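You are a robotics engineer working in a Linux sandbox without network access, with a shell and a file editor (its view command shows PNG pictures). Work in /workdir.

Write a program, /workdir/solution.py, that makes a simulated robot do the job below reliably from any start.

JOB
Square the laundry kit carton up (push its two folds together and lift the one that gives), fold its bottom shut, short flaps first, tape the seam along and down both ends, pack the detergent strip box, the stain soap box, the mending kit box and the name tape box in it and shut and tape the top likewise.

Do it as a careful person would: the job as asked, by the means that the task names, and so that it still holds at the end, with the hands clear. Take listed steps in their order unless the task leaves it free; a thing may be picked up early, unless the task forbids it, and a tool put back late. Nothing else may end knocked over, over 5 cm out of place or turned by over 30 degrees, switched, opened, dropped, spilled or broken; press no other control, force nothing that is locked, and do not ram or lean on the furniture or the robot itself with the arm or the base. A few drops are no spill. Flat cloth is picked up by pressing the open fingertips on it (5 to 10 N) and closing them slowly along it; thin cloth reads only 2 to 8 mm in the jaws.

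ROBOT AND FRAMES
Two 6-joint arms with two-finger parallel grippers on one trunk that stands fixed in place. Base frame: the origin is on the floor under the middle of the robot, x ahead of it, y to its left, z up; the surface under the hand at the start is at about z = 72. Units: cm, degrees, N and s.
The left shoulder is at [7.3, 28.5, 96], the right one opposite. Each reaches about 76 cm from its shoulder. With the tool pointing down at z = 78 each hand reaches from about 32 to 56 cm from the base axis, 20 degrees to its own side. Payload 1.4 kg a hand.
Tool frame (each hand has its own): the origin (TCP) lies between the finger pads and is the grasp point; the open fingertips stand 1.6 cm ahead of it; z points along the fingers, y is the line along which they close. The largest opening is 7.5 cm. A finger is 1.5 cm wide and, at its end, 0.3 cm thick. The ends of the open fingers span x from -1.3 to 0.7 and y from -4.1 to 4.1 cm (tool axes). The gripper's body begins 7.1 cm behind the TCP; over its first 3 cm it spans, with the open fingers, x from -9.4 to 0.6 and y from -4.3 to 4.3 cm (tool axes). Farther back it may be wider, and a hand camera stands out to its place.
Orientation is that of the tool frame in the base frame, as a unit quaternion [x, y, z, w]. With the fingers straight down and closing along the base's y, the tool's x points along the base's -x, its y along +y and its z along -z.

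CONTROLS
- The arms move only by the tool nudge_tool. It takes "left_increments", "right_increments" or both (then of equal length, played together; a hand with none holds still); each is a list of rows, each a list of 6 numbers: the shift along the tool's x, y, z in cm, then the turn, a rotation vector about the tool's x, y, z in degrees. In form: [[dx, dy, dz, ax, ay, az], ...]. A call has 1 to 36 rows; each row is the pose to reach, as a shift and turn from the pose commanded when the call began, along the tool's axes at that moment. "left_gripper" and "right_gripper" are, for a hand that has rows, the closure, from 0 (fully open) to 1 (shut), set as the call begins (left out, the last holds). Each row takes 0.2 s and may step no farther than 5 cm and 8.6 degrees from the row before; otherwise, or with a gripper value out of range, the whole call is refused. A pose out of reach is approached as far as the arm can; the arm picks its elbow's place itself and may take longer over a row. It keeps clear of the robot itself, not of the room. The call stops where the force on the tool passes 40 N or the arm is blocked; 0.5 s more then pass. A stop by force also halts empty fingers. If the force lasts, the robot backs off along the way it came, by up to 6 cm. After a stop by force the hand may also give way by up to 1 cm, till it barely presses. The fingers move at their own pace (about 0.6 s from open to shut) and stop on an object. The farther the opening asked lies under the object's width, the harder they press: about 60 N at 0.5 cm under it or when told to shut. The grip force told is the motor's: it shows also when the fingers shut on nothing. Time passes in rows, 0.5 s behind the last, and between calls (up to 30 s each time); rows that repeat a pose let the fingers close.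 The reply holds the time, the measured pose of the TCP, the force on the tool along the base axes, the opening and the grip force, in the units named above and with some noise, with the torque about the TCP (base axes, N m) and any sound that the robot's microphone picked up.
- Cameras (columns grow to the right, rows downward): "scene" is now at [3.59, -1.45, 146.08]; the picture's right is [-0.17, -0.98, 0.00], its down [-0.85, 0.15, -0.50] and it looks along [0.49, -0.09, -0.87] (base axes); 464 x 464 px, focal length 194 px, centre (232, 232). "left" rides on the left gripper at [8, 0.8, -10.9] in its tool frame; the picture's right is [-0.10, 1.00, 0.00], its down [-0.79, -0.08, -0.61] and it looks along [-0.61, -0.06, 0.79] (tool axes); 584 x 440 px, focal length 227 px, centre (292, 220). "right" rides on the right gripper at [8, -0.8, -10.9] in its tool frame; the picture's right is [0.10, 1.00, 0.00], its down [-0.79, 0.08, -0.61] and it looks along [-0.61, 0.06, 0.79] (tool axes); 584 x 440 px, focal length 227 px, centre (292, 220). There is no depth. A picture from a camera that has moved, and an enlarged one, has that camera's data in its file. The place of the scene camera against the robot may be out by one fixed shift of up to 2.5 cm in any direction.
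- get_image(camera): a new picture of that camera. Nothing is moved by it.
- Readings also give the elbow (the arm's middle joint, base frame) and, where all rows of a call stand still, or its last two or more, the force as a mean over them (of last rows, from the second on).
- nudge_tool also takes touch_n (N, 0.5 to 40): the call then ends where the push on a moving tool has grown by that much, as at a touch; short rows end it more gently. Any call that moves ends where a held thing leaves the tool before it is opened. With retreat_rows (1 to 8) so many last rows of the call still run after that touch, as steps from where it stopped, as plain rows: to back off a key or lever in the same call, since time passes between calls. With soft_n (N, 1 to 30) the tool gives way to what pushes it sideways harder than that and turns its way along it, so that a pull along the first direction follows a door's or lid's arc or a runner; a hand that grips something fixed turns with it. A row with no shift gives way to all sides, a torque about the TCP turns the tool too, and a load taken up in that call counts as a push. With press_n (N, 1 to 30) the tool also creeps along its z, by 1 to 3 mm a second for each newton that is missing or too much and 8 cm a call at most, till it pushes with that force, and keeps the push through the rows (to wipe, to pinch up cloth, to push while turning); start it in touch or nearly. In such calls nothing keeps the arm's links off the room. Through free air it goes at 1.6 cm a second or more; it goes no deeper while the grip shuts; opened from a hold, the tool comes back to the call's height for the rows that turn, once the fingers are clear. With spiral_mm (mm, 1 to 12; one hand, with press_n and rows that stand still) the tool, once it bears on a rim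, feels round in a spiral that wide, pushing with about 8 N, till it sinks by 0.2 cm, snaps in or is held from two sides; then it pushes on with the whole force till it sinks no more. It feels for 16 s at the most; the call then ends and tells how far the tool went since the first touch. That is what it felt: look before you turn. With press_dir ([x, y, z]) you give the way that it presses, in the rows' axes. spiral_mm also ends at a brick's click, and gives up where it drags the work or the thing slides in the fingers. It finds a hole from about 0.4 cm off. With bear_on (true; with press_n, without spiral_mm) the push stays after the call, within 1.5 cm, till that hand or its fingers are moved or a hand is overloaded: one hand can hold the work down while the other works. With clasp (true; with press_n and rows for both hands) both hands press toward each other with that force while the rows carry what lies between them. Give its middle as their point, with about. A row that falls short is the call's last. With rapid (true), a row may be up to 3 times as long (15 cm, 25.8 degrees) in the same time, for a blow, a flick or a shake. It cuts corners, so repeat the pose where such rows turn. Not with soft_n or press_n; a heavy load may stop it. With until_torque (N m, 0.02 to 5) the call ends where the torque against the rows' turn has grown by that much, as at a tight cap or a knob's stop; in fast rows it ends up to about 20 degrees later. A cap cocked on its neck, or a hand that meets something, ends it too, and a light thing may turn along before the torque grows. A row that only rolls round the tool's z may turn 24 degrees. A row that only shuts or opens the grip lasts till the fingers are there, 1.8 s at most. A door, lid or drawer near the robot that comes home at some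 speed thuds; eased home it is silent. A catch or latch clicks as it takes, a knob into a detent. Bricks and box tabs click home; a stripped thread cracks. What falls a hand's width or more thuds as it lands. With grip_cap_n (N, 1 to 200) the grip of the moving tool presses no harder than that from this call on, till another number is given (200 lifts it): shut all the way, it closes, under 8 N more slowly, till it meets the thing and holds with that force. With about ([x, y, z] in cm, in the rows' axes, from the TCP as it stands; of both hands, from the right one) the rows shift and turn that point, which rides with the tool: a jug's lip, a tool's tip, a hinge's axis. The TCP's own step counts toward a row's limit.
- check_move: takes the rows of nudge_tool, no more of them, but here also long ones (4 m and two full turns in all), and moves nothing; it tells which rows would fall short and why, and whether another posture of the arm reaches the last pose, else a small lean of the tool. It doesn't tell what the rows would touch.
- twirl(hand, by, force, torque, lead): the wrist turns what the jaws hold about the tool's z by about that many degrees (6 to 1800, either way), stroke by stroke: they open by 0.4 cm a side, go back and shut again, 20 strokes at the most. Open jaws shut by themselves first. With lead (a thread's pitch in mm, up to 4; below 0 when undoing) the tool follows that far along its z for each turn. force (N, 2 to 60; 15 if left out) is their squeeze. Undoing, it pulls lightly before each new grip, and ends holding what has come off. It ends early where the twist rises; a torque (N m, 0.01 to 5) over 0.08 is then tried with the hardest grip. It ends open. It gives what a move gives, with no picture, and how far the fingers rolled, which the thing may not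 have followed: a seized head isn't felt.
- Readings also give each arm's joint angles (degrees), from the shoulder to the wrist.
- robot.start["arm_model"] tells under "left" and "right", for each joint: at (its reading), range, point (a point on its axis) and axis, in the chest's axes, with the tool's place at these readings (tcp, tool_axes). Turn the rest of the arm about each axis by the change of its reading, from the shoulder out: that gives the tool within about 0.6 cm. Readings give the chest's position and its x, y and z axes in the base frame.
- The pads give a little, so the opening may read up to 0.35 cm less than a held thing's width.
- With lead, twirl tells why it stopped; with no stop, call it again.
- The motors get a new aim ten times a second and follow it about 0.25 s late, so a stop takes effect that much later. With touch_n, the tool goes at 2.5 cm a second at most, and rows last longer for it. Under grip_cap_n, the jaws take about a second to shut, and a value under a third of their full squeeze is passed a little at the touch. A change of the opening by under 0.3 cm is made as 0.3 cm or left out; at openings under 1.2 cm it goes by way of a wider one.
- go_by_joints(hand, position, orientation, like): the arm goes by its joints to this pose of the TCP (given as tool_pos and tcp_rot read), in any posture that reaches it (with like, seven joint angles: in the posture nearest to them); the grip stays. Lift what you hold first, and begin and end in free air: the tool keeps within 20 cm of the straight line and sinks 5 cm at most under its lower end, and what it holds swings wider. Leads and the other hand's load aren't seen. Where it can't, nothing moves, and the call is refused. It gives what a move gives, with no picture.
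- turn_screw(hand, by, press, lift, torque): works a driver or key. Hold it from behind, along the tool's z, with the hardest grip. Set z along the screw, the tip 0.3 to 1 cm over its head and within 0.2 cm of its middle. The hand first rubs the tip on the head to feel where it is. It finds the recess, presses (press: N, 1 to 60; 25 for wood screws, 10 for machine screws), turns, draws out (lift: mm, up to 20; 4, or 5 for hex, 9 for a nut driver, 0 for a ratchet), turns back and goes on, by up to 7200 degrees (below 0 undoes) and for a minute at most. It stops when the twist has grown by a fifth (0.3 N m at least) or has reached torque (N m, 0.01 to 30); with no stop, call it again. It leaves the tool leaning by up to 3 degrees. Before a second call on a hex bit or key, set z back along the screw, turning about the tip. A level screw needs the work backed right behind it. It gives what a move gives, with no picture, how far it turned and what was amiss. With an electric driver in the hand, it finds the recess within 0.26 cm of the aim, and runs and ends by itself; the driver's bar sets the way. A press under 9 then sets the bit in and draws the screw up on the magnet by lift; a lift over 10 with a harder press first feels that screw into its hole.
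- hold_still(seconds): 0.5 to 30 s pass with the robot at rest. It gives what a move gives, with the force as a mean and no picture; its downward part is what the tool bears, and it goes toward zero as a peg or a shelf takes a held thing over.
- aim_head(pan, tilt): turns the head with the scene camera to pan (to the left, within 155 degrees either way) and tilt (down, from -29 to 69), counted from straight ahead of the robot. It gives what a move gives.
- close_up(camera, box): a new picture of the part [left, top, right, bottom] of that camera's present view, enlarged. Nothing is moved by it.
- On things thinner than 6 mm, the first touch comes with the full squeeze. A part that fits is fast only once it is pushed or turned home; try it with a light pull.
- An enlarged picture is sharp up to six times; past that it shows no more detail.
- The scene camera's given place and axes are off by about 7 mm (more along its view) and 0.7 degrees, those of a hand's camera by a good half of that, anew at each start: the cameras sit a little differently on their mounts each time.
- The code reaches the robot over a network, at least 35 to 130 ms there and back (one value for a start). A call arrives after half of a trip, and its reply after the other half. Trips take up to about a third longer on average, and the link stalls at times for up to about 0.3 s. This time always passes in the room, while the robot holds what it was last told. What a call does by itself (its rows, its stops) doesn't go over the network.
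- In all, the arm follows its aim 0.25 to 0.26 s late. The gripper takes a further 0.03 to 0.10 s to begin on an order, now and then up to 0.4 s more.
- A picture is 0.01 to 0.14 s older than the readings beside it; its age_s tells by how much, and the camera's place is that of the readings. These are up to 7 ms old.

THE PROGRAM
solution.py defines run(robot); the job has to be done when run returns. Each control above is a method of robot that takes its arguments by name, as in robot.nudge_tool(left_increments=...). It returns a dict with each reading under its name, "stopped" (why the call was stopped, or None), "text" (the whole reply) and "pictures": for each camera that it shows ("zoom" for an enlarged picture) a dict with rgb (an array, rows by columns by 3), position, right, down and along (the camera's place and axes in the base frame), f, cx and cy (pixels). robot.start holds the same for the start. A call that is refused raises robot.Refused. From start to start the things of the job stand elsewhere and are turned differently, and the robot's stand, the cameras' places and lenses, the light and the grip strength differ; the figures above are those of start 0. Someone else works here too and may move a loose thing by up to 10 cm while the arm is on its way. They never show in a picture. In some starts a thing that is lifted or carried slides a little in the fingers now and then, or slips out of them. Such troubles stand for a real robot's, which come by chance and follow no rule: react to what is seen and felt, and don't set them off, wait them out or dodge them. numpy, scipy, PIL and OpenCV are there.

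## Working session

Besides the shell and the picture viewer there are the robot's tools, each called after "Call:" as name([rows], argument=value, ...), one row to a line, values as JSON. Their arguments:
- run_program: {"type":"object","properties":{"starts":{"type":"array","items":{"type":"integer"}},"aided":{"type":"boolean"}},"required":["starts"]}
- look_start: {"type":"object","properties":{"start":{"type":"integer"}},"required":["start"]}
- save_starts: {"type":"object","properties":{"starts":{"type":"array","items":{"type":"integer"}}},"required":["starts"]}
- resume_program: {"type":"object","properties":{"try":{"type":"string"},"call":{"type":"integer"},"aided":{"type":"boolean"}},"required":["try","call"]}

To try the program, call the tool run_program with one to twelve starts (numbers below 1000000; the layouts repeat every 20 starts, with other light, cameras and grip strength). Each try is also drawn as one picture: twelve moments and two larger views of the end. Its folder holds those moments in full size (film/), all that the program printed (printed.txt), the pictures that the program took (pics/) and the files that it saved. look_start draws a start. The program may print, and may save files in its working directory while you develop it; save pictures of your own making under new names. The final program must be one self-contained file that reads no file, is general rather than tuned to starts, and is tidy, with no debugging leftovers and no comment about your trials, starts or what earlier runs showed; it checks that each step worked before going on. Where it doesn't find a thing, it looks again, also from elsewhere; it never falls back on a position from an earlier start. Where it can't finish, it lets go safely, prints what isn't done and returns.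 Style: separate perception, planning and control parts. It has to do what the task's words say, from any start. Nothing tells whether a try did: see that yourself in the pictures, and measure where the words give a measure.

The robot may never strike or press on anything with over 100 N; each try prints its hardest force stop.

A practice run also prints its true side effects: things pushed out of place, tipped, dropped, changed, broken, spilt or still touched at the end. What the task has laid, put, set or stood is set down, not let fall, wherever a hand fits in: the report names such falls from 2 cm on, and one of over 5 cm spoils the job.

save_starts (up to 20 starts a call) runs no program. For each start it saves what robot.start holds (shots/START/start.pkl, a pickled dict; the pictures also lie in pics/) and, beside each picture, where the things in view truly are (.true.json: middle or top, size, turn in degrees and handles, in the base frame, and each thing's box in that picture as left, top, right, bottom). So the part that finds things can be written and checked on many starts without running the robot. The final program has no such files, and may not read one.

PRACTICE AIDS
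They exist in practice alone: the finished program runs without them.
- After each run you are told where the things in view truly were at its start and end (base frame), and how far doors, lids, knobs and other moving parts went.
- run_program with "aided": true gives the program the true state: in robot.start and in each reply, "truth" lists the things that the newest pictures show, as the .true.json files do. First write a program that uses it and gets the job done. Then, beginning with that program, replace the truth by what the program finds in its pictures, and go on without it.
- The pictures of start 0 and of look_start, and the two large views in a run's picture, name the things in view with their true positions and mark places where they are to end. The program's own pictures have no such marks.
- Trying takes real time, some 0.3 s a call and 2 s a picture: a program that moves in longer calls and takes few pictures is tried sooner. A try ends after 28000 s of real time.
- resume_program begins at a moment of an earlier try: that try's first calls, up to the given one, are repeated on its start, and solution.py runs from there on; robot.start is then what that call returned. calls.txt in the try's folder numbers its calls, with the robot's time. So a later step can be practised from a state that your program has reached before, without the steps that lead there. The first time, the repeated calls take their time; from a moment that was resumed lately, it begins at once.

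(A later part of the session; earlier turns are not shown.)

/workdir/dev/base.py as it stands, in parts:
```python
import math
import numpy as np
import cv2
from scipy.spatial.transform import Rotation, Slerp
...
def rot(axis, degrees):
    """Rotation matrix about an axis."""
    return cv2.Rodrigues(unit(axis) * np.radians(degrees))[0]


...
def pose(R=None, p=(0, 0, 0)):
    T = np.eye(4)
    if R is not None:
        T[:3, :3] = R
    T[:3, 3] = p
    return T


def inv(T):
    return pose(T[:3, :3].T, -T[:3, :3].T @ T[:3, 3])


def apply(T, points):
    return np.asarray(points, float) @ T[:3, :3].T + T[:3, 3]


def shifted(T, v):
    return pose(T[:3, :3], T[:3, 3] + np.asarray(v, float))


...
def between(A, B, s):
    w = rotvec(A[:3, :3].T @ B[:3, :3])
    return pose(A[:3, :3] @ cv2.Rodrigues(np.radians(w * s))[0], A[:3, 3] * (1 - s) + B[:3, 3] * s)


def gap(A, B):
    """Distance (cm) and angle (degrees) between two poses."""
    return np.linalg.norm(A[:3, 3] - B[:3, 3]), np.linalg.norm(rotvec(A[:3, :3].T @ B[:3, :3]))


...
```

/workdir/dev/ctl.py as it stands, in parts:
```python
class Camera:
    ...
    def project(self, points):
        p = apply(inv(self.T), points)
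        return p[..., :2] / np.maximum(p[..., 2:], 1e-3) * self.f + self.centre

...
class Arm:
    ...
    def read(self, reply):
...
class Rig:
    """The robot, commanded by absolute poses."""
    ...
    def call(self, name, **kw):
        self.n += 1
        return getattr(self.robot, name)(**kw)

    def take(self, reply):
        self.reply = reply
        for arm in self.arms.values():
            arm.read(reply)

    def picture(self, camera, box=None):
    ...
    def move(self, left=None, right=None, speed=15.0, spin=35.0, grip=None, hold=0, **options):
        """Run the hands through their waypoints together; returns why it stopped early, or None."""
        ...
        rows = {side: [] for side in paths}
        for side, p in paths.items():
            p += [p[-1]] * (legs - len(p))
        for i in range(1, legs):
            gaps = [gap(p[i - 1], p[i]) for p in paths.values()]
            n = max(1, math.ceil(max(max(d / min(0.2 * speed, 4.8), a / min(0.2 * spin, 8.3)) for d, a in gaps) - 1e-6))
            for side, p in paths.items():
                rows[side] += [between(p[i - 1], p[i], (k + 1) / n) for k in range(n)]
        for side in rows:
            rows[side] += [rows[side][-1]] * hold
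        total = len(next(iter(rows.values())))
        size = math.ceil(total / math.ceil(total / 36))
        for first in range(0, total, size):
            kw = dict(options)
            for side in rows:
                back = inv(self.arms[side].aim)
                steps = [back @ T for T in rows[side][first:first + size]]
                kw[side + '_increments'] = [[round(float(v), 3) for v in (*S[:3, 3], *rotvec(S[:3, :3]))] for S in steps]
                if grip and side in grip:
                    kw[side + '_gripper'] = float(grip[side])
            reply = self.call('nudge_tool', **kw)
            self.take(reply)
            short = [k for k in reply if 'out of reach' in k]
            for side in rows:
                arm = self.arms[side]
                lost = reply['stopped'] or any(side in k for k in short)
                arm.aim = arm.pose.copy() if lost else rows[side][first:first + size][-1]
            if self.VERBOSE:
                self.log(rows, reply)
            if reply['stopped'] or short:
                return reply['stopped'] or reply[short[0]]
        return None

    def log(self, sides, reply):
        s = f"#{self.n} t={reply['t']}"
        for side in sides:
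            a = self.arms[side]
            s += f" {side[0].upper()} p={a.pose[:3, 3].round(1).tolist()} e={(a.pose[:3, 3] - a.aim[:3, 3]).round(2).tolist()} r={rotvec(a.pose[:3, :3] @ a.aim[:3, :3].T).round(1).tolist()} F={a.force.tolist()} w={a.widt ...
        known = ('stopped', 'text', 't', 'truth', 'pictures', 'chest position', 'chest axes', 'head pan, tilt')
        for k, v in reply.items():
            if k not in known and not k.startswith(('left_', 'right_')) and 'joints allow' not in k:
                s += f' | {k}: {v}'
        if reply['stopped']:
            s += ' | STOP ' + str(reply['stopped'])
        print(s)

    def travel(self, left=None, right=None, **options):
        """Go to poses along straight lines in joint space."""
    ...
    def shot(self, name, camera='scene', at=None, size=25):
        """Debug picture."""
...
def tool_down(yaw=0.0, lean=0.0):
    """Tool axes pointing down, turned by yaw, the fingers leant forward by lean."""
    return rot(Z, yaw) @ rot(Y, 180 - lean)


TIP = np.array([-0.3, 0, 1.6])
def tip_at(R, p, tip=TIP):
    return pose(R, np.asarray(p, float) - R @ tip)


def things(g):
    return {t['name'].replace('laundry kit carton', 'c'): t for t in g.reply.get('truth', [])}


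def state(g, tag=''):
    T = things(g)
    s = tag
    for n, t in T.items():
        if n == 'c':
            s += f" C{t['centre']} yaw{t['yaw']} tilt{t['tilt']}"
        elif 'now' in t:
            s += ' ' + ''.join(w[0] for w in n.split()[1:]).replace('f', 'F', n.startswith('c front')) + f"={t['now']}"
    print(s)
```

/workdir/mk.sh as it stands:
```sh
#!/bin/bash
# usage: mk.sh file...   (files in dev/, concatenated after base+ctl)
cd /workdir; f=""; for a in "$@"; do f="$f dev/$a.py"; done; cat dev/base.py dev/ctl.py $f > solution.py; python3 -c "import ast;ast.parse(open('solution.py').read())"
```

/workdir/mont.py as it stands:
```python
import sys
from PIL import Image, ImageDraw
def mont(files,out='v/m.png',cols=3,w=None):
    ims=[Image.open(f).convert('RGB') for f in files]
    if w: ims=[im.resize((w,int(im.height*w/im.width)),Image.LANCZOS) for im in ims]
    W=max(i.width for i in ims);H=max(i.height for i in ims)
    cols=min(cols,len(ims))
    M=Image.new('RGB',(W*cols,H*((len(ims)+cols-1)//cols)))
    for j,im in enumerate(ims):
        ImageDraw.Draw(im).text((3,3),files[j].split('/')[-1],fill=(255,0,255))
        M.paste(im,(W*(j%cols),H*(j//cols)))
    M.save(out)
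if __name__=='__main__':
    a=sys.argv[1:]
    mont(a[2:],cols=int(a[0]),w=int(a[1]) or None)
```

Call:
run_program(starts=[2], aided=true)

```text
start 2: the program ran to its end; ended at 58 s after 22 calls; force stops 0; side effects: lk soap is still touched; picture: runs/006_start2/film.png
truly, at the start (base frame, cm): laundry kit carton middle [34.8, -2.1, 73.1], turned -90.0 degrees; detergent strip box middle [54.9, 22.7, 74.1], turned 0.0 degrees; laundry kit carton inside top [30.4, -2.0, 80.7], turned -90.0 degrees; stain soap box middle [39.9, 16.8, 74.4], turned -84.0 degrees; mending kit box middle [31.0, 20.4, 74.0], turned -87.0 degrees; name tape box middle [33.1, 32.0, 74.1], turned -91.0 degrees; laundry kit carton left bottom flap middle [26.3, 1.5, 73.7], turned to 0.0 degrees (shut 90.0, open 0.0); laundry kit carton front bottom flap middle [25.9, -2.0, 73.1], turned to 0.0 degrees (shut 90.0, open 0.0); laundry kit carton left wall middle [34.8, 1.4, 73.7], turned to 2.0 degrees (shut 90.0, open 0.0); laundry kit carton back bottom flap middle [25.8, -17.0, 74.0], turned to 0.0 degrees (shut 90.0, open 0.0); black work board middle [35.7, -10.6, 72.4], turned -90.0 degrees; laundry kit carton back wall middle [34.7, -17.1, 74.0], turned to 178.0 degrees (shut 90.0, open 0.0); laundry kit carton right bottom flap middle [26.2, -20.5, 73.3], turned to -0.0 degrees (shut 90.0, open 0.0); laundry kit carton left top flap middle [43.3, 1.4, 73.7], turned to 0.0 degrees (shut 90.0, open 0.0); laundry kit carton front top flap middle [43.7, -2.2, 73.1], turned to 0.0 degrees (shut 90.0, open 0.0); laundry kit carton right wall middle [34.7, -20.6, 73.3], turned to 2.0 degrees (shut 90.0, open 0.0)
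truly, at the end (base frame, cm): laundry kit carton middle [34.8, -2.8, 73.1], turned -90.0 degrees; detergent strip box middle [54.9, 22.7, 74.1], turned 0.0 degrees; laundry kit carton inside top [30.4, -2.8, 80.7], turned -90.0 degrees; stain soap box middle [40.0, 16.7, 74.4], turned -84.0 degrees; mending kit box middle [31.0, 20.4, 74.0], turned -87.0 degrees; name tape box middle [33.1, 32.0, 74.1], turned -91.0 degrees; laundry kit carton left wall middle [34.9, 0.7, 73.7], turned to 2.0 degrees (shut 90.0, open 0.0); laundry kit carton left bottom flap middle [26.4, 0.7, 73.7], turned to 0.0 degrees (shut 90.0, open 0.0); laundry kit carton left top flap middle [43.4, 0.6, 73.7], turned to 0.0 degrees (shut 90.0, open 0.0); laundry kit carton front bottom flap middle [26.0, -2.8, 73.1], turned to -0.0 degrees (shut 90.0, open 0.0); laundry kit carton back wall middle [34.7, -17.8, 74.0], turned to 178.0 degrees (shut 90.0, open 0.0); laundry kit carton right wall middle [34.7, -21.3, 73.3], turned to 2.0 degrees (shut 90.0, open 0.0); laundry kit carton front top flap middle [43.7, -2.9, 73.1], turned to -0.0 degrees (shut 90.0, open 0.0); laundry kit carton right bottom flap middle [26.2, -21.3, 73.3], turned to -0.0 degrees (shut 90.0, open 0.0); laundry kit carton back bottom flap middle [25.9, -17.8, 74.0], turned to 0.0 degrees (shut 90.0, open 0.0); laundry kit carton right top flap middle [43.2, -21.4, 73.3], turned to 0.0 degrees (shut 90.0, open 0.0)
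truly, parts that move: laundry kit carton left bottom flap turns from 90 (shut) to 0 (open) degrees: 0 at the start, 0 to 0 on the way, 0 at the end; laundry kit carton front bottom flap turns from 90 (shut) to 0 (open) degrees: 0 at the start, 0 to 0 on the way, -0 at the end; laundry kit carton left wall turns from 90 (shut) to 0 (open) degrees: 2 at the start, 2 to 2 on the way, 2 at the end; laundry kit carton back bottom flap turns from 90 (shut) to 0 (open) degrees: 0 at the start, 0 to 0 on the way, 0 at the end; laundry kit carton back wall turns from 90 (shut) to 0 (open) degrees: 178 at the start, 178 to 178 on the way, 178 at the end; laundry kit carton right bottom flap turns from 90 (shut) to 0 (open) degrees: -0 at the start, -0 to -0 on the way, -0 at the end; laundry kit carton left top flap turns from 90 (shut) to 0 (open) degrees: 0 at the start, 0 to 0 on the way, 0 at the end; laundry kit carton front top flap turns from 90 (shut) to 0 (open) degrees: 0 at the start, 0 to 0 on the way, -0 at the end
r=[-1.3, 0.1, 0.4] F=[-0.6, -0.5, -1.0] w=0.0
a=8 C[34.9, -1.6, 73.1] yaw-91.0 tilt0 lw=2.0 rw=2.0 lbf=0.0 bw=178.0 rbf=-0.0 rtf=-0.0 ltf=0.0 bbf=0.0 Fbf=0.0 btf=0.0
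#10 t=18.1 L p=[34.3, 10.6, 74.2] e=[-0.17, 1.07, -0.13] r=[3.0, 0.1, -0.7] F=[1.1, 8.5, 9.2] w=0.0 R p=[34.5, -27.3, 78.2] e=[-0.04, -0.31, -0.32] r=[-1.0, -0.0, 0.4] F=[-0.3, -0.2, -1.2] w=0.0
a=15 C[34.9, -1.6, 73.1] yaw-91.0 tilt0 lw=2.0 rw=2.0 lbf=0.0 bw=178.0 rbf=-0.0 rtf=-0.0 ltf=0.0 bbf=0.0 Fbf=0.0 btf=0.0
#12 t=20.2 L p=[34.3, 10.6, 74.2] e=[-0.17, 1.07, -0.13] r=[3.0, 0.1, -0.7] F=[0.9, 7.9, 9.9] w=0.0 R p=[34.4, -25.2, 81.1] e=[-0.06, -0.27, -0.35] r=[-1.2, 0.1, 0.4] F=[-0.5, -0.6, -0.1] w=0.0
a=30 C[34.9, -1.6, 73.1] yaw-91.0 tilt0 lw=2.0 rw=2.0 bw=178.0 lbf=0.0 rbf=-0.0 ltf=0.0 rtf=-0.0 bbf=0.0 btf=0.0 Fbf=0.0
#13 t=22.0 L p=[34.3, 10.6, 74.2] e=[-0.17, 1.07, -0.13] r=[3.0, 0.1, -0.7] F=[1.5, 7.6, 9.5] w=0.0 R p=[34.5, -22.3, 83.5] e=[-0.01, -0.3, -0.37] r=[-1.1, -0.1, 0.6] F=[-1.0, -0.2, -0.4] w=0.0
a=50 C[34.9, -1.6, 73.1] yaw-91.0 tilt0 lw=2.0 rw=2.0 bw=178.0 lbf=0.0 ltf=0.0 rbf=-0.0 rtf=-0.0 bbf=0.0 btf=0.0 Fbf=0.0
#15 t=24.4 L p=[34.3, 10.6, 74.2] e=[-0.17, 1.06, -0.13] r=[3.0, 0.1, -0.7] F=[0.3, 7.6, 9.1] w=0.0 R p=[34.4, -18.7, 85.5] e=[-0.08, -0.24, -0.37] r=[-1.1, 0.2, 0.2] F=[1.5, -0.5, 0.0] w=0.0
a=70 C[34.9, -1.6, 73.1] yaw-91.0 tilt0 lw=2.0 lbf=0.0 bw=178.0 rw=2.0 ltf=0.0 bbf=0.0 rbf=-0.0 Fbf=0.0 btf=0.0 rtf=-0.0
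#16 t=26.4 L p=[34.6, 9.9, 74.4] e=[0.09, -0.14, 0.33] r=[-0.5, -0.1, 0.0] F=[-0.4, -0.6, 3.9] w=0.0 R p=[34.4, -14.7, 86.2] e=[-0.1, -0.22, -0.32] r=[-1.0, 0.2, 0.4] F=[-0.2, 0.5, 0.5] w=0.0
a=90 C[34.9, -2.6, 73.3] yaw-90.0 tilt1 lw=2.0 lbf=0.0 ltf=0.0 bw=178.0 rw=2.0 Fbf=0.0 bbf=0.0 Ftf=0.0 btf=0.0
#17 t=28.2 L p=[34.7, 9.7, 75.6] e=[0.17, -0.58, 1.86] r=[-5.2, -0.7, -1.3] F=[-3.9, 3.1, 20.1] w=0.0 R p=[34.4, -11.5, 85.8] e=[-0.09, -0.13, -0.24] r=[-0.3, 0.2, 0.5] F=[0.4, -0.6, -0.2] w=0.0
a=105 C[34.8, -2.8, 73.1] yaw-90.0 tilt0 lw=2.0 lbf=0.0 ltf=0.0 bw=178.0 Fbf=-0.0 bbf=0.0 Ftf=-0.0 rw=2.0 btf=0.0
#19 t=31.7 R p=[34.5, -21.4, 89.1] e=[0.03, -0.08, 0.03] r=[-0.3, 0.1, -0.1] F=[0.3, 0.8, 0.6] w=0.0
rel C[34.8, -2.8, 73.1] yaw-90.0 tilt0 lw=2.0 lbf=0.0 ltf=0.0 Fbf=-0.0 bw=178.0 rw=2.0 Ftf=-0.0 bbf=0.0 rbf=-0.0 rtf=0.0
5s C[34.8, -2.8, 73.1] yaw-90.0 tilt0 lw=2.0 lbf=0.0 ltf=0.0 Fbf=-0.0 bw=178.0 rw=2.0 Ftf=-0.0 bbf=0.0 rbf=-0.0 rtf=0.0
25s C[34.8, -2.8, 73.1] yaw-90.0 tilt0 lw=2.0 lbf=0.0 ltf=0.0 Fbf=-0.0 bw=178.0 rw=2.0 Ftf=-0.0 rbf=-0.0 bbf=0.0 rtf=0.0
```

```bash
cd /workdir; head -16 runs/006_start2/printed.txt | cut -c1-230; python3 mont.py 2 0 runs/006_start2/s{0,3}.png
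```

```text
#1 t=2.9 L p=[34.4, 11.1, 80.4] e=[-0.08, 0.06, 0.03] r=[0.3, 0.1, 0.1] F=[1.1, 0.2, -0.3] w=0.0 R p=[34.4, -30.7, 80.3] e=[-0.06, -0.19, 0.07] r=[-0.4, 0.2, -0.4] F=[0.1, -0.3, 0.1] w=0.0
#2 t=6.4 L p=[34.5, 11.0, 74.3] e=[0.0, 0.0, 0.0] r=[0.0, 0.0, 0.0] F=[0.1, -0.4, 0.5] w=0.0 | stopped in row 12 (left hand): the force on the tool changed by as much as was asked; the commanded pose now lies on the row's line, as
[34.75828348 10.28460118 72.83388264]
#3 t=9.7 R p=[34.4, -30.5, 74.8] e=[0.0, 0.0, 0.0] r=[0.0, 0.0, 0.0] F=[1.0, 0.2, 1.2] w=0.0 | stopped in row 11 (right hand): the force on the tool changed by as much as was asked; the commanded pose now lies on the row's line, a
[ 34.7338582  -29.55078313  73.53129433]
#4 t=10.9 L p=[34.5, 11.0, 74.3] e=[0.0, 0.02, -0.01] r=[0.1, -0.1, 0.0] F=[0.9, 0.6, 0.8] w=0.0 R p=[34.4, -30.5, 74.8] e=[0.0, 0.0, 0.01] r=[0.0, 0.0, 0.0] F=[0.3, 0.0, 0.4] w=0.0
#5 t=12.5 L p=[34.3, 10.8, 74.3] e=[-0.16, 0.95, -0.1] r=[2.4, 0.2, -0.6] F=[0.2, 8.2, 9.5] w=0.0 R p=[34.3, -29.2, 74.8] e=[-0.18, -0.15, -0.11] r=[-0.2, 0.1, 0.4] F=[0.7, -0.7, -0.1] w=0.0
 C[34.8, -2.1, 73.1] yaw-90.0 tilt0 rw=2.0 lw=2.0 rbf=-0.0 lbf=0.0 bw=178.0 rtf=-0.0 ltf=0.0 bbf=0.0 Fbf=0.0
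#7 t=14.0 L p=[34.3, 10.7, 74.3] e=[-0.18, 1.16, -0.12] r=[3.0, 0.2, -0.7] F=[0.8, 9.6, 11.0] w=0.0 R p=[34.4, -28.5, 74.7] e=[-0.1, -0.27, -0.21] r=[-0.4, -0.0, 0.5] F=[0.7, -0.8, 0.5] w=0.0
a=0 C[34.9, -1.7, 73.1] yaw-91.0 tilt0 rw=2.0 lw=2.0 lbf=0.0 rbf=-0.0 bw=178.0 rtf=-0.0 ltf=0.0 bbf=0.0 Fbf=0.0
#8 t=15.2 L p=[34.3, 10.7, 74.3] e=[-0.18, 1.12, -0.12] r=[3.0, 0.1, -0.8] F=[0.7, 8.1, 8.7] w=0.0 R p=[34.4, -28.4, 75.4] e=[-0.09, -0.34, -0.29] r=[-1.1, -0.1, 0.4] F=[-0.2, -0.6, -1.7] w=0.0
a=3 C[34.9, -1.6, 73.1] yaw-91.0 tilt0 lw=2.0 rw=2.0 lbf=0.0 rbf=-0.0 bw=178.0 rtf=-0.0 ltf=0.0 Fbf=0.0 bbf=0.0
#9 t=16.7 L p=[34.3, 10.6, 74.2] e=[-0.17, 1.07, -0.13] r=[3.0, 0.1, -0.7] F=[0.8, 6.7, 8.4] w=0.0 R p=[34.4, -27.9, 76.6] e=[-0.09, -0.27, -0.28] r=[-1.3, 0.1, 0.4] F=[-0.6, -0.5, -1.0] w=0.0
a=8 C[34.9, -1.6, 73.1] yaw-91.0 tilt0 lw=2.0 rw=2.0 lbf=0.0 bw=178.0 rbf=-0.0 rtf=-0.0 ltf=0.0 bbf=0.0 Fbf=0.0 btf=0.0
#10 t=18.1 L p=[34.3, 10.6, 74.2] e=[-0.17, 1.07, -0.13] r=[3.0, 0.1, -0.7] F=[1.1, 8.5, 9.2] w=0.0 R p=[34.5, -27.3, 78.2] e=[-0.04, -0.31, -0.32] r=[-1.0, -0.0, 0.4] F=[-0.3, -0.2, -1.2] w=0.0
a=15 C[34.9, -1.6, 73.1] yaw-91.0 tilt0 lw=2.0 rw=2.0 lbf=0.0 bw=178.0 rbf=-0.0 rtf=-0.0 ltf=0.0 bbf=0.0 Fbf=0.0 btf=0.0
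```

View /workdir/v/m.png

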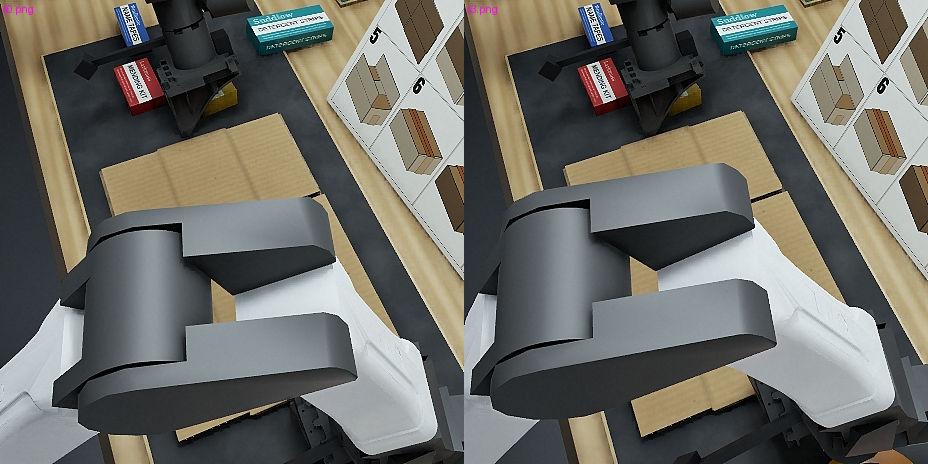

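```bash
cd /workdir; sed -n '2p;4p' runs/006_start2/printed.txt | cut -c100-900
```

```text
ped in row 12 (left hand): the force on the tool changed by as much as was asked; the commanded pose now lies on the row's line, as far along as the tool got | STOP stopped in row 12 (left hand): the force on the tool changed by as much as was asked; the commanded pose now lies on the row's line, as far along as the tool got
ped in row 11 (right hand): the force on the tool changed by as much as was asked; the commanded pose now lies on the row's line, as far along as the tool got | STOP stopped in row 11 (right hand): the force on the tool changed by as much as was asked; the commanded pose now lies on the row's line, as far along as the tool got
```

```bash
cd /workdir; python3 - <<'E'
s=open('dev/ctl.py').read()
old=s[s.index("            for side in rows:\n                arm = self.arms[side]\n                lost"):s.index("            if self.VERBOSE:")]
new='''            for side in rows:
                arm = self.arms[side]
                chunk = rows[side][first:first + size]
                if any(side in k for k in short):
                    arm.aim = arm.pose.copy()
                elif reply['stopped']:
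                    arm.aim = self.stop_aim(arm, [arm.aim] + chunk, reply['stopped'])
                else:
                    arm.aim = chunk[-1]
'''
s=s.replace(old,new)
s=s.replace("    def log(self","""    @staticmethod
    def stop_aim(arm, rows, why):
        \"\"\"Where the command lies after a stop: on the rows, as far along as the tool got.\"\"\"
        if "on the row's line" not in why:
            return arm.pose.copy()
        last = min(int(re.search(r'row (\\d+)', why).group(1)), len(rows) - 1)
        near = [between(rows[i], rows[i + 1], s) for i in range(max(0, last - 4), last) for s in np.linspace(0, 1, 21)]
        return min(near, key=lambda T: np.hypot(*np.multiply(gap(T, arm.pose), (1, 0.1))))

    def log(self""")
s=s.replace("if k not in known and not k.startswith(('left_', 'right_'))","if k not in known and not k.startswith(('left_', 'right_', 'stopped'))")
s=s.replace("s += ' | STOP ' + str(reply['stopped'])","s += ' | STOP ' + str(reply['stopped']).replace(\"the force on the tool changed by as much as was asked; the commanded pose now lies on the row's line, as far along as the tool got\", 'touch')")
s=s.replace("""            s += ' ' + ''.join(w[0] for w in n.split()[1:]).replace('f', 'F', n.startswith('c front')) + f"={t['now']}\"""","""            w = n.split()
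            if n == 'c left wall' or (w[-1] == 'flap' and abs(t['now']) > 0.5):
                s += f" {w[1][0].upper()}{w[2][0]}={t['now']:.0f}\"""")
s=s.replace("    T = things(g)\n    s = tag\n    for n, t in T.items():","    T = things(g)\n    s = '>> ' + tag\n    for n, t in sorted(T.items()):")
open('dev/ctl.py','w').write(s)
s=open('dev/base.py').read().replace('import math\n','import math\nimport re\n'); open('dev/base.py','w').write(s)
E
cat > dev/e3.py <<'E'

def run(robot):
    g=Rig(robot); R=g.right; L=g.left
    c=things(g)['c']; B=pose(rot(Z,c['yaw']+90),[*c['centre'][:2],72.9])   # front wall centre
    D=tool_down()
    lp=lambda y,z,lean: B@tip_at(rot(X,-lean)@D,[0,y,z])
    rp=lambda y,z,lean: B@tip_at(rot(X,lean)@D,[0,y,z])
    g.travel(left=lp(11.8,4,25),right=rp(-27.5,4,25),grip={'left':1,'right':1})
    g.move(left=lp(11.8,-1,25),speed=3,touch_n=4); print(apply(L.pose,TIP))
    zl=apply(inv(B)@L.pose,TIP)[2]
    g.move(right=rp(-27.5,-1,25),speed=3,touch_n=4); print(apply(R.pose,TIP))
    zr=apply(inv(B)@R.pose,TIP)[2]
    g.move(left=lp(11.8,zl-.2,25),right=rp(-27.5,zr+.3,25),speed=3,hold=2)
    g.move(right=rp(-22.5,zr+.3,25),speed=3,touch_n=6)
    y0=apply(inv(B)@R.pose,TIP)[1]; print('y0',y0)
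    g.shot('s0','right'); state(g)
    def arc(a,push): 
        return y0+15-15*np.cos(np.radians(a))+push, 15*np.sin(np.radians(a))
    for i,a in enumerate((0,3,8,15,30,50,70,90,105)):
        y,z=arc(a,1.0 if a<40 else 0.5)
        k=1-0.2*min(1,a/50)
        y=y0+15+(y-y0-15)*k; z*=k
        g.move(left=lp(11.8,zl-.2,25+max(0,a-70)),right=rp(y,zr+z+.3,25+min(a,90)*0.35),speed=5,hold=2); state(g,f'a={a}')
        if i in (3,5,8): g.shot(f's{i}','right')
    g.move(right=shifted(R.aim,[0,-10,3]),speed=5,hold=2); state(g,'rel')
    r=g.call('hold_still',seconds=5); g.take(r); state(g,'5s')
    r=g.call('hold_still',seconds=20); g.take(r); state(g,'25s')
    g.shot(f's9',at=apply(B,[0,-7,5]),size=55)
E
./mk.sh e3
```

```text
(no output)
```

Call:
run_program(starts=[6], aided=true)

```text
start 6: the program ran to its end; ended at 57 s after 22 calls; force stops 1, the hardest at 44 N; side effects: lk sheets is still touched; picture: runs/007_start6/film.png
truly, at the start (base frame, cm): laundry kit carton middle [35.7, -9.1, 73.1], turned -91.0 degrees; detergent strip box middle [46.7, 16.0, 74.3], turned 88.0 degrees; laundry kit carton inside top [31.2, -9.0, 80.7], turned -91.0 degrees; stain soap box middle [36.3, 22.6, 74.4], turned -13.0 degrees; mending kit box middle [32.1, 13.4, 74.0], turned -88.0 degrees; name tape box middle [35.2, 5.3, 74.1], turned 179.0 degrees; laundry kit carton back wall middle [35.4, -24.1, 74.0], turned to 178.0 degrees (shut 90.0, open 0.0); black work board middle [36.5, -17.6, 72.4], turned -91.0 degrees; laundry kit carton back bottom flap middle [26.5, -23.9, 74.0], turned to 0.0 degrees (shut 90.0, open 0.0); laundry kit carton back top flap middle [44.3, -24.3, 74.0], turned to 0.0 degrees (shut 90.0, open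 0.0); laundry kit carton left wall middle [35.8, -5.6, 73.7], turned to 2.0 degrees (shut 90.0, open 0.0); laundry kit carton front bottom flap middle [26.8, -9.0, 73.1], turned to 0.0 degrees (shut 90.0, open 0.0); laundry kit carton front top flap middle [44.6, -9.3, 73.1], turned to 0.0 degrees (shut 90.0, open 0.0); laundry kit carton left bottom flap middle [27.3, -5.5, 73.7], turned to 0.0 degrees (shut 90.0, open 0.0); laundry kit carton left top flap middle [44.3, -5.8, 73.7], turned to 0.0 degrees (shut 90.0, open 0.0); carton leaflet middle [69.0, -8.7, 85.3], turned -87.0 degrees
truly, at the end (base frame, cm): laundry kit carton middle [37.0, -8.6, 73.1], turned -85.0 degrees; detergent strip box middle [47.1, 15.6, 76.7], turned 90.0 degrees; laundry kit carton inside top [32.6, -9.0, 80.7], turned -85.0 degrees; stain soap box middle [36.3, 22.6, 74.4], turned -13.0 degrees; mending kit box middle [32.1, 13.5, 74.0], turned -88.0 degrees; name tape box middle [44.4, 7.7, 74.1], turned 179.0 degrees; laundry kit carton left wall middle [36.7, -5.1, 73.7], turned to 2.0 degrees (shut 90.0, open 0.0); laundry kit carton left top flap middle [45.2, -4.4, 73.7], turned to 0.2 degrees (shut 90.0, open 0.0); laundry kit carton left bottom flap middle [28.3, -5.8, 73.7], turned to -0.1 degrees (shut 90.0, open 0.0); laundry kit carton front top flap middle [45.9, -7.9, 73.1], turned to -0.0 degrees (shut 90.0, open 0.0); laundry kit carton front bottom flap middle [28.2, -9.4, 73.1], turned to 0.5 degrees (shut 90.0, open 0.0); laundry kit carton back wall middle [38.2, -23.6, 74.0], turned to 178.0 degrees (shut 90.0, open 0.0); laundry kit carton back bottom flap middle [29.4, -24.3, 74.0], turned to 0.3 degrees (shut 90.0, open 0.0); black work board middle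 [36.6, -17.6, 72.4], turned -91.0 degrees; laundry kit carton back top flap middle [47.1, -22.8, 74.0], turned to 0.2 degrees (shut 90.0, open 0.0); carton leaflet middle [69.0, -8.7, 85.3], turned -87.0 degrees
truly, parts that move: laundry kit carton back wall turns from 90 (shut) to 0 (open) degrees: 178 at the start, 178 to 178 on the way, 178 at the end; laundry kit carton back bottom flap turns from 90 (shut) to 0 (open) degrees: 0 at the start, 0 to 0.3 on the way, 0.3 at the end; laundry kit carton back top flap turns from 90 (shut) to 0 (open) degrees: 0 at the start, 0 to 0.2 on the way, 0.2 at the end; laundry kit carton left wall turns from 90 (shut) to 0 (open) degrees: 2 at the start, 2 to 2 on the way, 2 at the end; laundry kit carton front bottom flap turns from 90 (shut) to 0 (open) degrees: 0 at the start, 0 to 0.6 on the way, 0.5 at the end; laundry kit carton front top flap turns from 90 (shut) to 0 (open) degrees: 0 at the start, 0 to 0 on the way, -0 at the end; laundry kit carton left bottom flap turns from 90 (shut) to 0 (open) degrees: 0 at the start, -0.2 to 0 on the way, -0.1 at the end; laundry kit carton left top flap turns from 90 (shut) to 0 (open) degrees: 0 at the start, 0 to 0.2 on the way, 0.2 at the end
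2, -5.3, 5.1] w=0.0
>> a=0 C[35.7, -7.8, 73.2] yaw-91.0 tilt1 Lw=2
#8 t=13.6 L p=[35.6, 3.5, 74.8] e=[-0.01, 0.09, 0.19] r=[-0.1, 0.3, 0.1] F=[1.1, 0.9, 1.9] w=0.0 R p=[34.9, -34.1, 74.8] e=[-0.08, -0.75, -0.7] r=[-5.2, -0.4, 1.7] F=[0.1, -3.0, -0.7] w=0.0
>> a=3 C[35.7, -7.7, 73.3] yaw-91.0 tilt0 Lw=2
#9 t=15.0 L p=[35.6, 3.5, 74.8] e=[-0.02, 0.11, 0.19] r=[0.0, 0.3, 0.1] F=[1.4, 2.1, 1.4] w=0.0 R p=[35.0, -34.0, 75.8] e=[0.01, -1.07, -0.93] r=[-6.5, -0.4, 1.7] F=[-1.1, -4.0, -1.3] w=0.0
>> a=8 C[35.8, -7.7, 73.6] yaw-90.0 tilt2 Lw=2
#10 t=16.4 L p=[35.6, 3.5, 74.8] e=[-0.04, 0.16, 0.19] r=[0.0, 0.4, 0.2] F=[0.5, 3.0, 2.5] w=0.0 R p=[35.1, -33.8, 77.2] e=[0.13, -1.52, -1.11] r=[-8.0, -1.2, 1.8] F=[0.4, -6.5, 0.8] w=0.0
>> a=15 C[35.8, -7.6, 74.0] yaw-90.0 tilt4 Lw=2
#12 t=18.3 L p=[35.6, 3.8, 74.7] e=[-0.06, 0.42, 0.14] r=[0.7, 0.5, 0.3] F=[1.6, 4.4, 6.4] w=0.0 R p=[35.6, -33.1, 79.3] e=[0.59, -2.83, -1.87] r=[-12.3, -2.3, 2.8] F=[1.3, -11.9, 1.9] w=0.0
>> a=30 C[35.9, -7.2, 74.6] yaw-89.0 tilt7 Lw=2
#13 t=20.1 L p=[35.5, 4.6, 74.7] e=[-0.14, 1.22, 0.08] r=[2.9, 0.9, 1.0] F=[2.1, 10.4, 10.6] w=0.0 R p=[35.9, -31.8, 80.6] e=[0.81, -4.57, -3.1] r=[-18.5, -4.5, 4.4] F=[0.4, -22.2, 2.2] w=0.0
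>> a=50 C[36.0, -6.2, 75.0] yaw-89.0 tilt9 Lw=2
#15 t=22.1 L p=[35.4, 5.6, 74.6] e=[-0.24, 2.21, 0.01] r=[5.5, 1.2, 1.3] F=[3.2, 16.0, 17.3] w=0.0 R p=[37.0, -30.2, 81.1] e=[1.87, -6.52, -4.54] r=[-25.1, -8.3, 5.7] F=[1.3, -34.9, 4.9] w=0.0
>> a=70 C[36.4, -5.1, 75.2] yaw-87.0 tilt10 Fb=1 Lw=2
#16 t=23.1 L p=[35.5, 6.0, 74.7] e=[0.0, 0.0, 0.0] r=[0.0, 0.0, 0.0] F=[0.8, 3.6, 6.7] w=0.0 R p=[37.9, -31.3, 80.4] e=[0.0, 0.0, 0.0] r=[0.0, 0.0, 0.0] F=[-0.1, -0.7, -0.1] w=0.0 | stops so far: 1, the hardest at 44 N | STOP stopped in row 3 (right hand): the force on the tool passed its limit at 44 N (the readings are from after the stop); the commanded pose is now the measured one
>> a=90 C[36.7, -5.2, 73.1] yaw-85.0 tilt0 Lw=2
#17 t=27.3 L p=[35.3, 3.2, 75.5] e=[-0.29, -0.89, 1.55] r=[-4.8, -2.3, -3.2] F=[-5.8, -1.2, 13.0] w=0.0 R p=[35.2, -15.7, 87.4] e=[-0.04, 0.96, 1.63] r=[4.4, 1.7, -1.1] F=[0.6, -1.4, -0.1] w=0.0 | stops so far: 1, the hardest at 44 N
>> a=105 C[37.0, -8.6, 73.1] yaw-85.0 tilt0 Lw=2
#19 t=30.7 R p=[35.2, -25.8, 89.9] e=[-0.1, 0.8, 1.11] r=[5.1, 1.7, -1.5] F=[-1.0, 0.3, 0.3] w=0.0 | stops so far: 1, the hardest at 44 N
>> rel C[37.0, -8.6, 73.1] yaw-85.0 tilt0 Lw=2
>> 5s C[37.0, -8.6, 73.1] yaw-85.0 tilt0 Lw=2
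>> 25s C[37.0, -8.6, 73.1] yaw-85.0 tilt0 Lw=2
```

```bash
cd /workdir; cat > dev/e4.py <<'E'

def run(robot):
    g=Rig(robot); R=g.right; L=g.left
    c=things(g)['c']; B=pose(rot(Z,c['yaw']+90),[*c['centre'][:2],72.9])   # front wall centre
    g.shot('a0',at=apply(B,[-5,-26,0.5]),size=8)
    g.shot('a1',at=apply(B,[-11,-25,0.5]),size=8)
    g.travel(right=B@tip_at(tool_down(0,40),[-12,-24,8]),left=B@tip_at(tool_down(0,40),[-10,9,8]))
    for n,cam,p in (('a2','right',[-12,-26,.5]),('a3','left',[-12,11,.5]),('a4','left',[-12,-4,.5]),('a5','right',[-12,-11,.5]),('a6','right',[-5,-26,.5]),('a7','left',[-5,11,.5])):
        c=g.picture(cam); u=c.project(apply(B,p)); print(u,c.T[:3,3])
        u=np.clip(u,[50,38],[534,402])
        z=g.picture(cam,[u[0]-50,u[1]-38,u[0]+50,u[1]+38])
        cv2.imwrite(n+'.png',z.rgb[::-1,::-1,::-1])
E
./mk.sh e4
```

```text
(no output)
```

Call:
run_program(starts=[8], aided=true)

```text
start 8: the program ran to its end; ended at 6 s after 15 calls; force stops 0; side effects: none; picture: runs/008_start8/film.png
truly, at the start (base frame, cm): laundry kit carton middle [41.3, -7.6, 73.1], turned -92.0 degrees; detergent strip box middle [54.7, 11.9, 74.3], turned 163.0 degrees; laundry kit carton inside top [36.9, -7.4, 80.7], turned -92.0 degrees; stain soap box middle [46.0, 26.6, 74.4], turned -52.0 degrees; mending kit box middle [38.2, 15.0, 74.0], turned -89.0 degrees; name tape box middle [34.9, 7.2, 74.1], turned 1.0 degrees; laundry kit carton back wall middle [40.7, -22.6, 74.0], turned to 178.0 degrees (shut 90.0, open 0.0); laundry kit carton back bottom flap middle [31.8, -22.2, 74.0], turned to 0.0 degrees (shut 90.0, open 0.0); black work board middle [42.0, -16.1, 72.4], turned -92.0 degrees; laundry kit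 carton front bottom flap middle [32.4, -7.3, 73.1], turned to 0.0 degrees (shut 90.0, open 0.0); laundry kit carton left wall middle [41.5, -4.1, 73.7], turned to 2.0 degrees (shut 90.0, open 0.0); laundry kit carton left bottom flap middle [33.0, -3.8, 73.7], turned to 0.0 degrees (shut 90.0, open 0.0); laundry kit carton right bottom flap middle [32.1, -25.8, 73.3], turned to -0.0 degrees (shut 90.0, open 0.0); laundry kit carton right wall middle [40.6, -26.1, 73.3], turned to 2.0 degrees (shut 90.0, open 0.0); laundry kit carton back top flap middle [49.6, -23.0, 74.0], turned to 0.0 degrees (shut 90.0, open 0.0); laundry kit carton front top flap middle [50.2, -8.0, 73.1], turned to 0.0 degrees (shut 90.0, open 0.0)
truly, at the end (base frame, cm): laundry kit carton middle [41.3, -7.6, 73.1], turned -92.0 degrees; detergent strip box middle [54.7, 11.9, 74.3], turned 163.0 degrees; laundry kit carton inside top [36.9, -7.4, 80.7], turned -92.0 degrees; stain soap box middle [46.0, 26.6, 74.4], turned -52.0 degrees; mending kit box middle [38.2, 15.0, 74.0], turned -89.0 degrees; name tape box middle [34.9, 7.2, 74.1], turned 1.0 degrees; laundry kit carton right bottom flap middle [32.1, -25.8, 73.3], turned to -0.0 degrees (shut 90.0, open 0.0); laundry kit carton left bottom flap middle [33.0, -3.8, 73.7], turned to 0.0 degrees (shut 90.0, open 0.0); laundry kit carton back bottom flap middle [31.8, -22.2, 74.0], turned to 0.0 degrees (shut 90.0, open 0.0); laundry kit carton front bottom flap middle [32.4, -7.3, 73.1], turned to 0.0 degrees (shut 90.0, open 0.0); laundry kit carton left wall middle [41.5, -4.1, 73.7], turned to 2.0 degrees (shut 90.0, open 0.0); laundry kit carton right wall middle [40.6, -26.1, 73.3], turned to 2.0 degrees (shut 90.0, open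 0.0); laundry kit carton back wall middle [40.7, -22.6, 74.0], turned to 178.0 degrees (shut 90.0, open 0.0); black work board middle [42.0, -16.1, 72.4], turned -92.0 degrees; laundry kit carton left top flap middle [50.0, -4.5, 73.7], turned to 0.0 degrees (shut 90.0, open 0.0); laundry kit carton right top flap middle [49.1, -26.4, 73.3], turned to -0.0 degrees (shut 90.0, open 0.0)
truly, parts that move: laundry kit carton back wall turns from 90 (shut) to 0 (open) degrees: 178 at the start, 178 to 178 on the way, 178 at the end; laundry kit carton back bottom flap turns from 90 (shut) to 0 (open) degrees: 0 at the start, 0 to 0 on the way, 0 at the end; laundry kit carton front bottom flap turns from 90 (shut) to 0 (open) degrees: 0 at the start, 0 to 0 on the way, 0 at the end; laundry kit carton left wall turns from 90 (shut) to 0 (open) degrees: 2 at the start, 2 to 2 on the way, 2 at the end; laundry kit carton left bottom flap turns from 90 (shut) to 0 (open) degrees: 0 at the start, 0 to 0 on the way, 0 at the end; laundry kit carton right bottom flap turns from 90 (shut) to 0 (open) degrees: -0 at the start, -0 to -0 on the way, -0 at the end; laundry kit carton right wall turns from 90 (shut) to 0 (open) degrees: 2 at the start, 2 to 2 on the way, 2 at the end; laundry kit carton back top flap turns from 90 (shut) to 0 (open) degrees: 0 at the start, 0 to 0 on the way, 0 at the end
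#3 t=4.2 L p=[30.8, 2.5, 82.6] e=[0.0, 0.0, 0.0] r=[0.0, 0.0, 0.0] F=[-1.3, 0.9, 0.1] w=7.5 R p=[28.4, -30.2, 83.0] e=[0.0, 0.0, 0.0] r=[0.0, 0.0, 0.0] F=[0.3, 0.1, 0.2] w=7.5 | left hand out of reach, approached as far as the arm can: row 15 (row 15: the arm would meet the robot's body; short by 1.1 cm and 3.0 degrees) | right hand out of reach, approached as far as the arm can: row 15 (row 15: the arm would meet the robot's body; short by 1.8 cm and 3.0 degrees)
[253.68409531  82.33907297] [ 15.4  -30.63  87.07]
[297.08857135  72.23137007] [17.9   3.75 86.76]
[ 83.02591017 101.71164047] [17.9   3.75 86.76]
[453.22494028 101.56462848] [ 15.4  -30.63  87.07]
[259.10499463 141.40549346] [ 15.39 -30.63  87.07]
[301.39889096 137.56252404] [17.9   3.75 86.75]
```

```bash
cd /workdir; python3 mont.py 4 420 $(ls -d runs/*|tail -1)/a?.png
```

```text
(no output)
```

View /workdir/v/m.png

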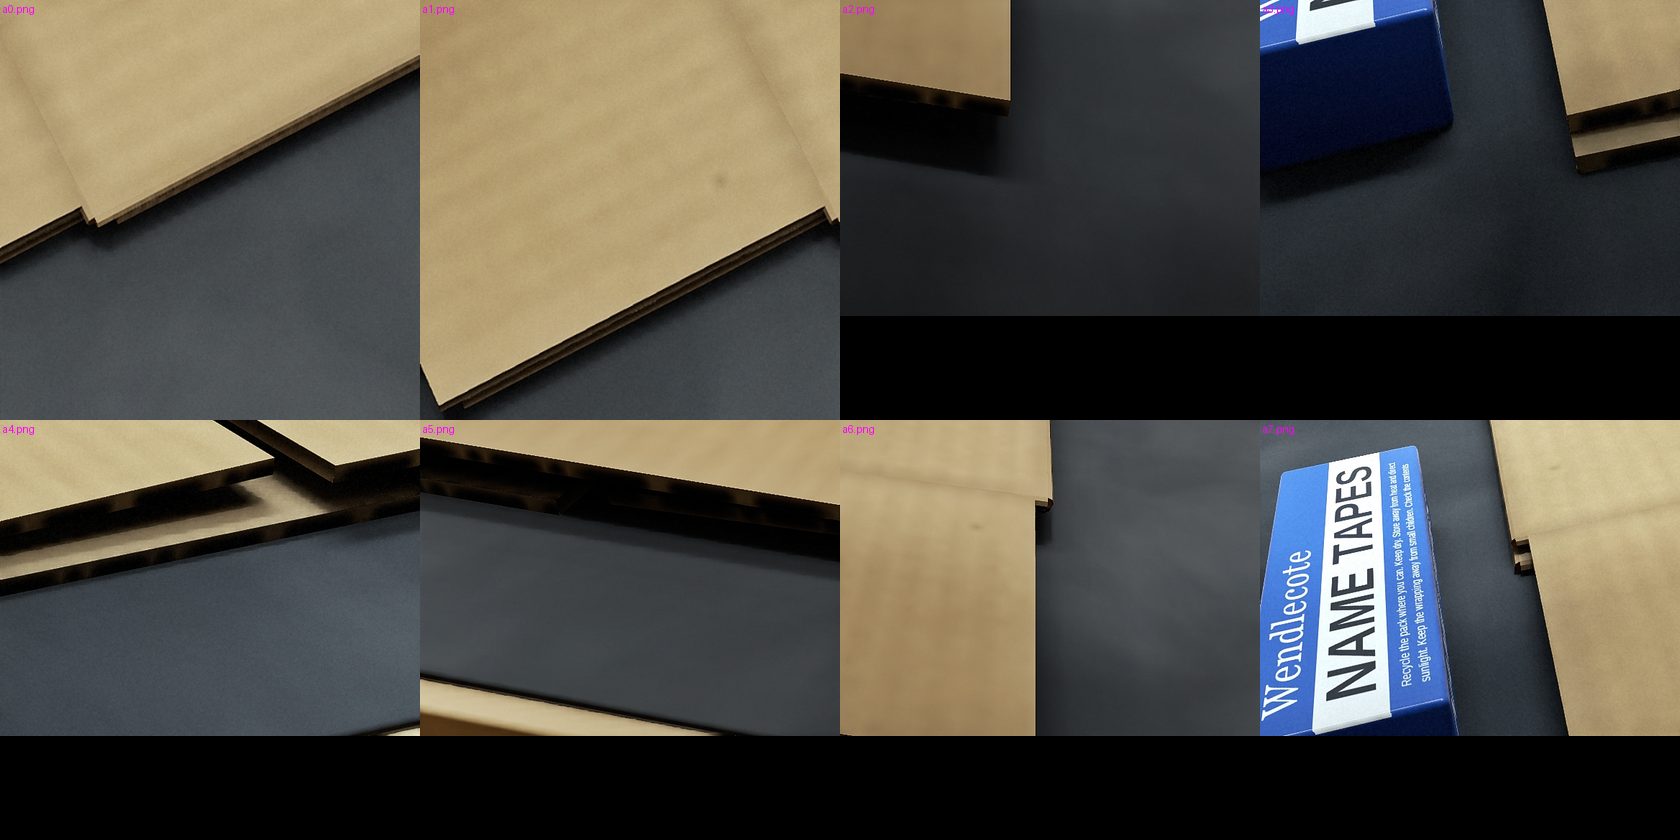

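```bash
cd /workdir; cat > dev/e3.py <<'E'

def run(robot):
    g=Rig(robot); R=g.right; L=g.left
    c=things(g)['c']; B=pose(rot(Z,c['yaw']+90),[*c['centre'][:2],72.9])   # front wall centre
    D=tool_down()
    lean=45
    lp=lambda y,z,lean=lean: B@tip_at(rot(X,-lean)@D,[0,y,z])
    rp=lambda y,z,lean=35: B@tip_at(rot(X,lean)@D,[0,y,z])
    tip=lambda a: apply(inv(B)@a.pose,TIP).round(2)
    g.travel(left=lp(11.8,4),right=rp(-27.5,4),grip={'left':1,'right':1})
    g.move(left=lp(11.8,-1),speed=2,touch_n=5); print(tip(L))
    zl=tip(L)[2]
    g.move(right=rp(-27.5,-1),speed=2,touch_n=5); print(tip(R))
    zr=tip(R)[2]
    g.shot('s0','right')
    g.VERBOSE=False
    for h in (0.45,0.75,0.15):
        g.move(left=lp(11.8,zl-.2),right=rp(-27.5,zr+h),speed=3,hold=2)
        for k in range(9):
            g.move(left=lp(11.8-0.3*max(0,k-1),zl-.2),right=rp(-25.5+k*0.6,zr+h),speed=3,hold=2)
            state(g,f'h={h} L{tip(L)} R{tip(R)} FL{L.force} FR{R.force}')
            if abs(R.force[1])>24 or things(g)['c left wall']['now']>5: break
        if things(g)['c left wall']['now']>5: break
        g.move(left=lp(11.8,zl-.2),right=rp(-27.5,zr+h),speed=3,hold=2)
    g.shot('s1','right')
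E
./mk.sh e3
```

```text
(no output)
```

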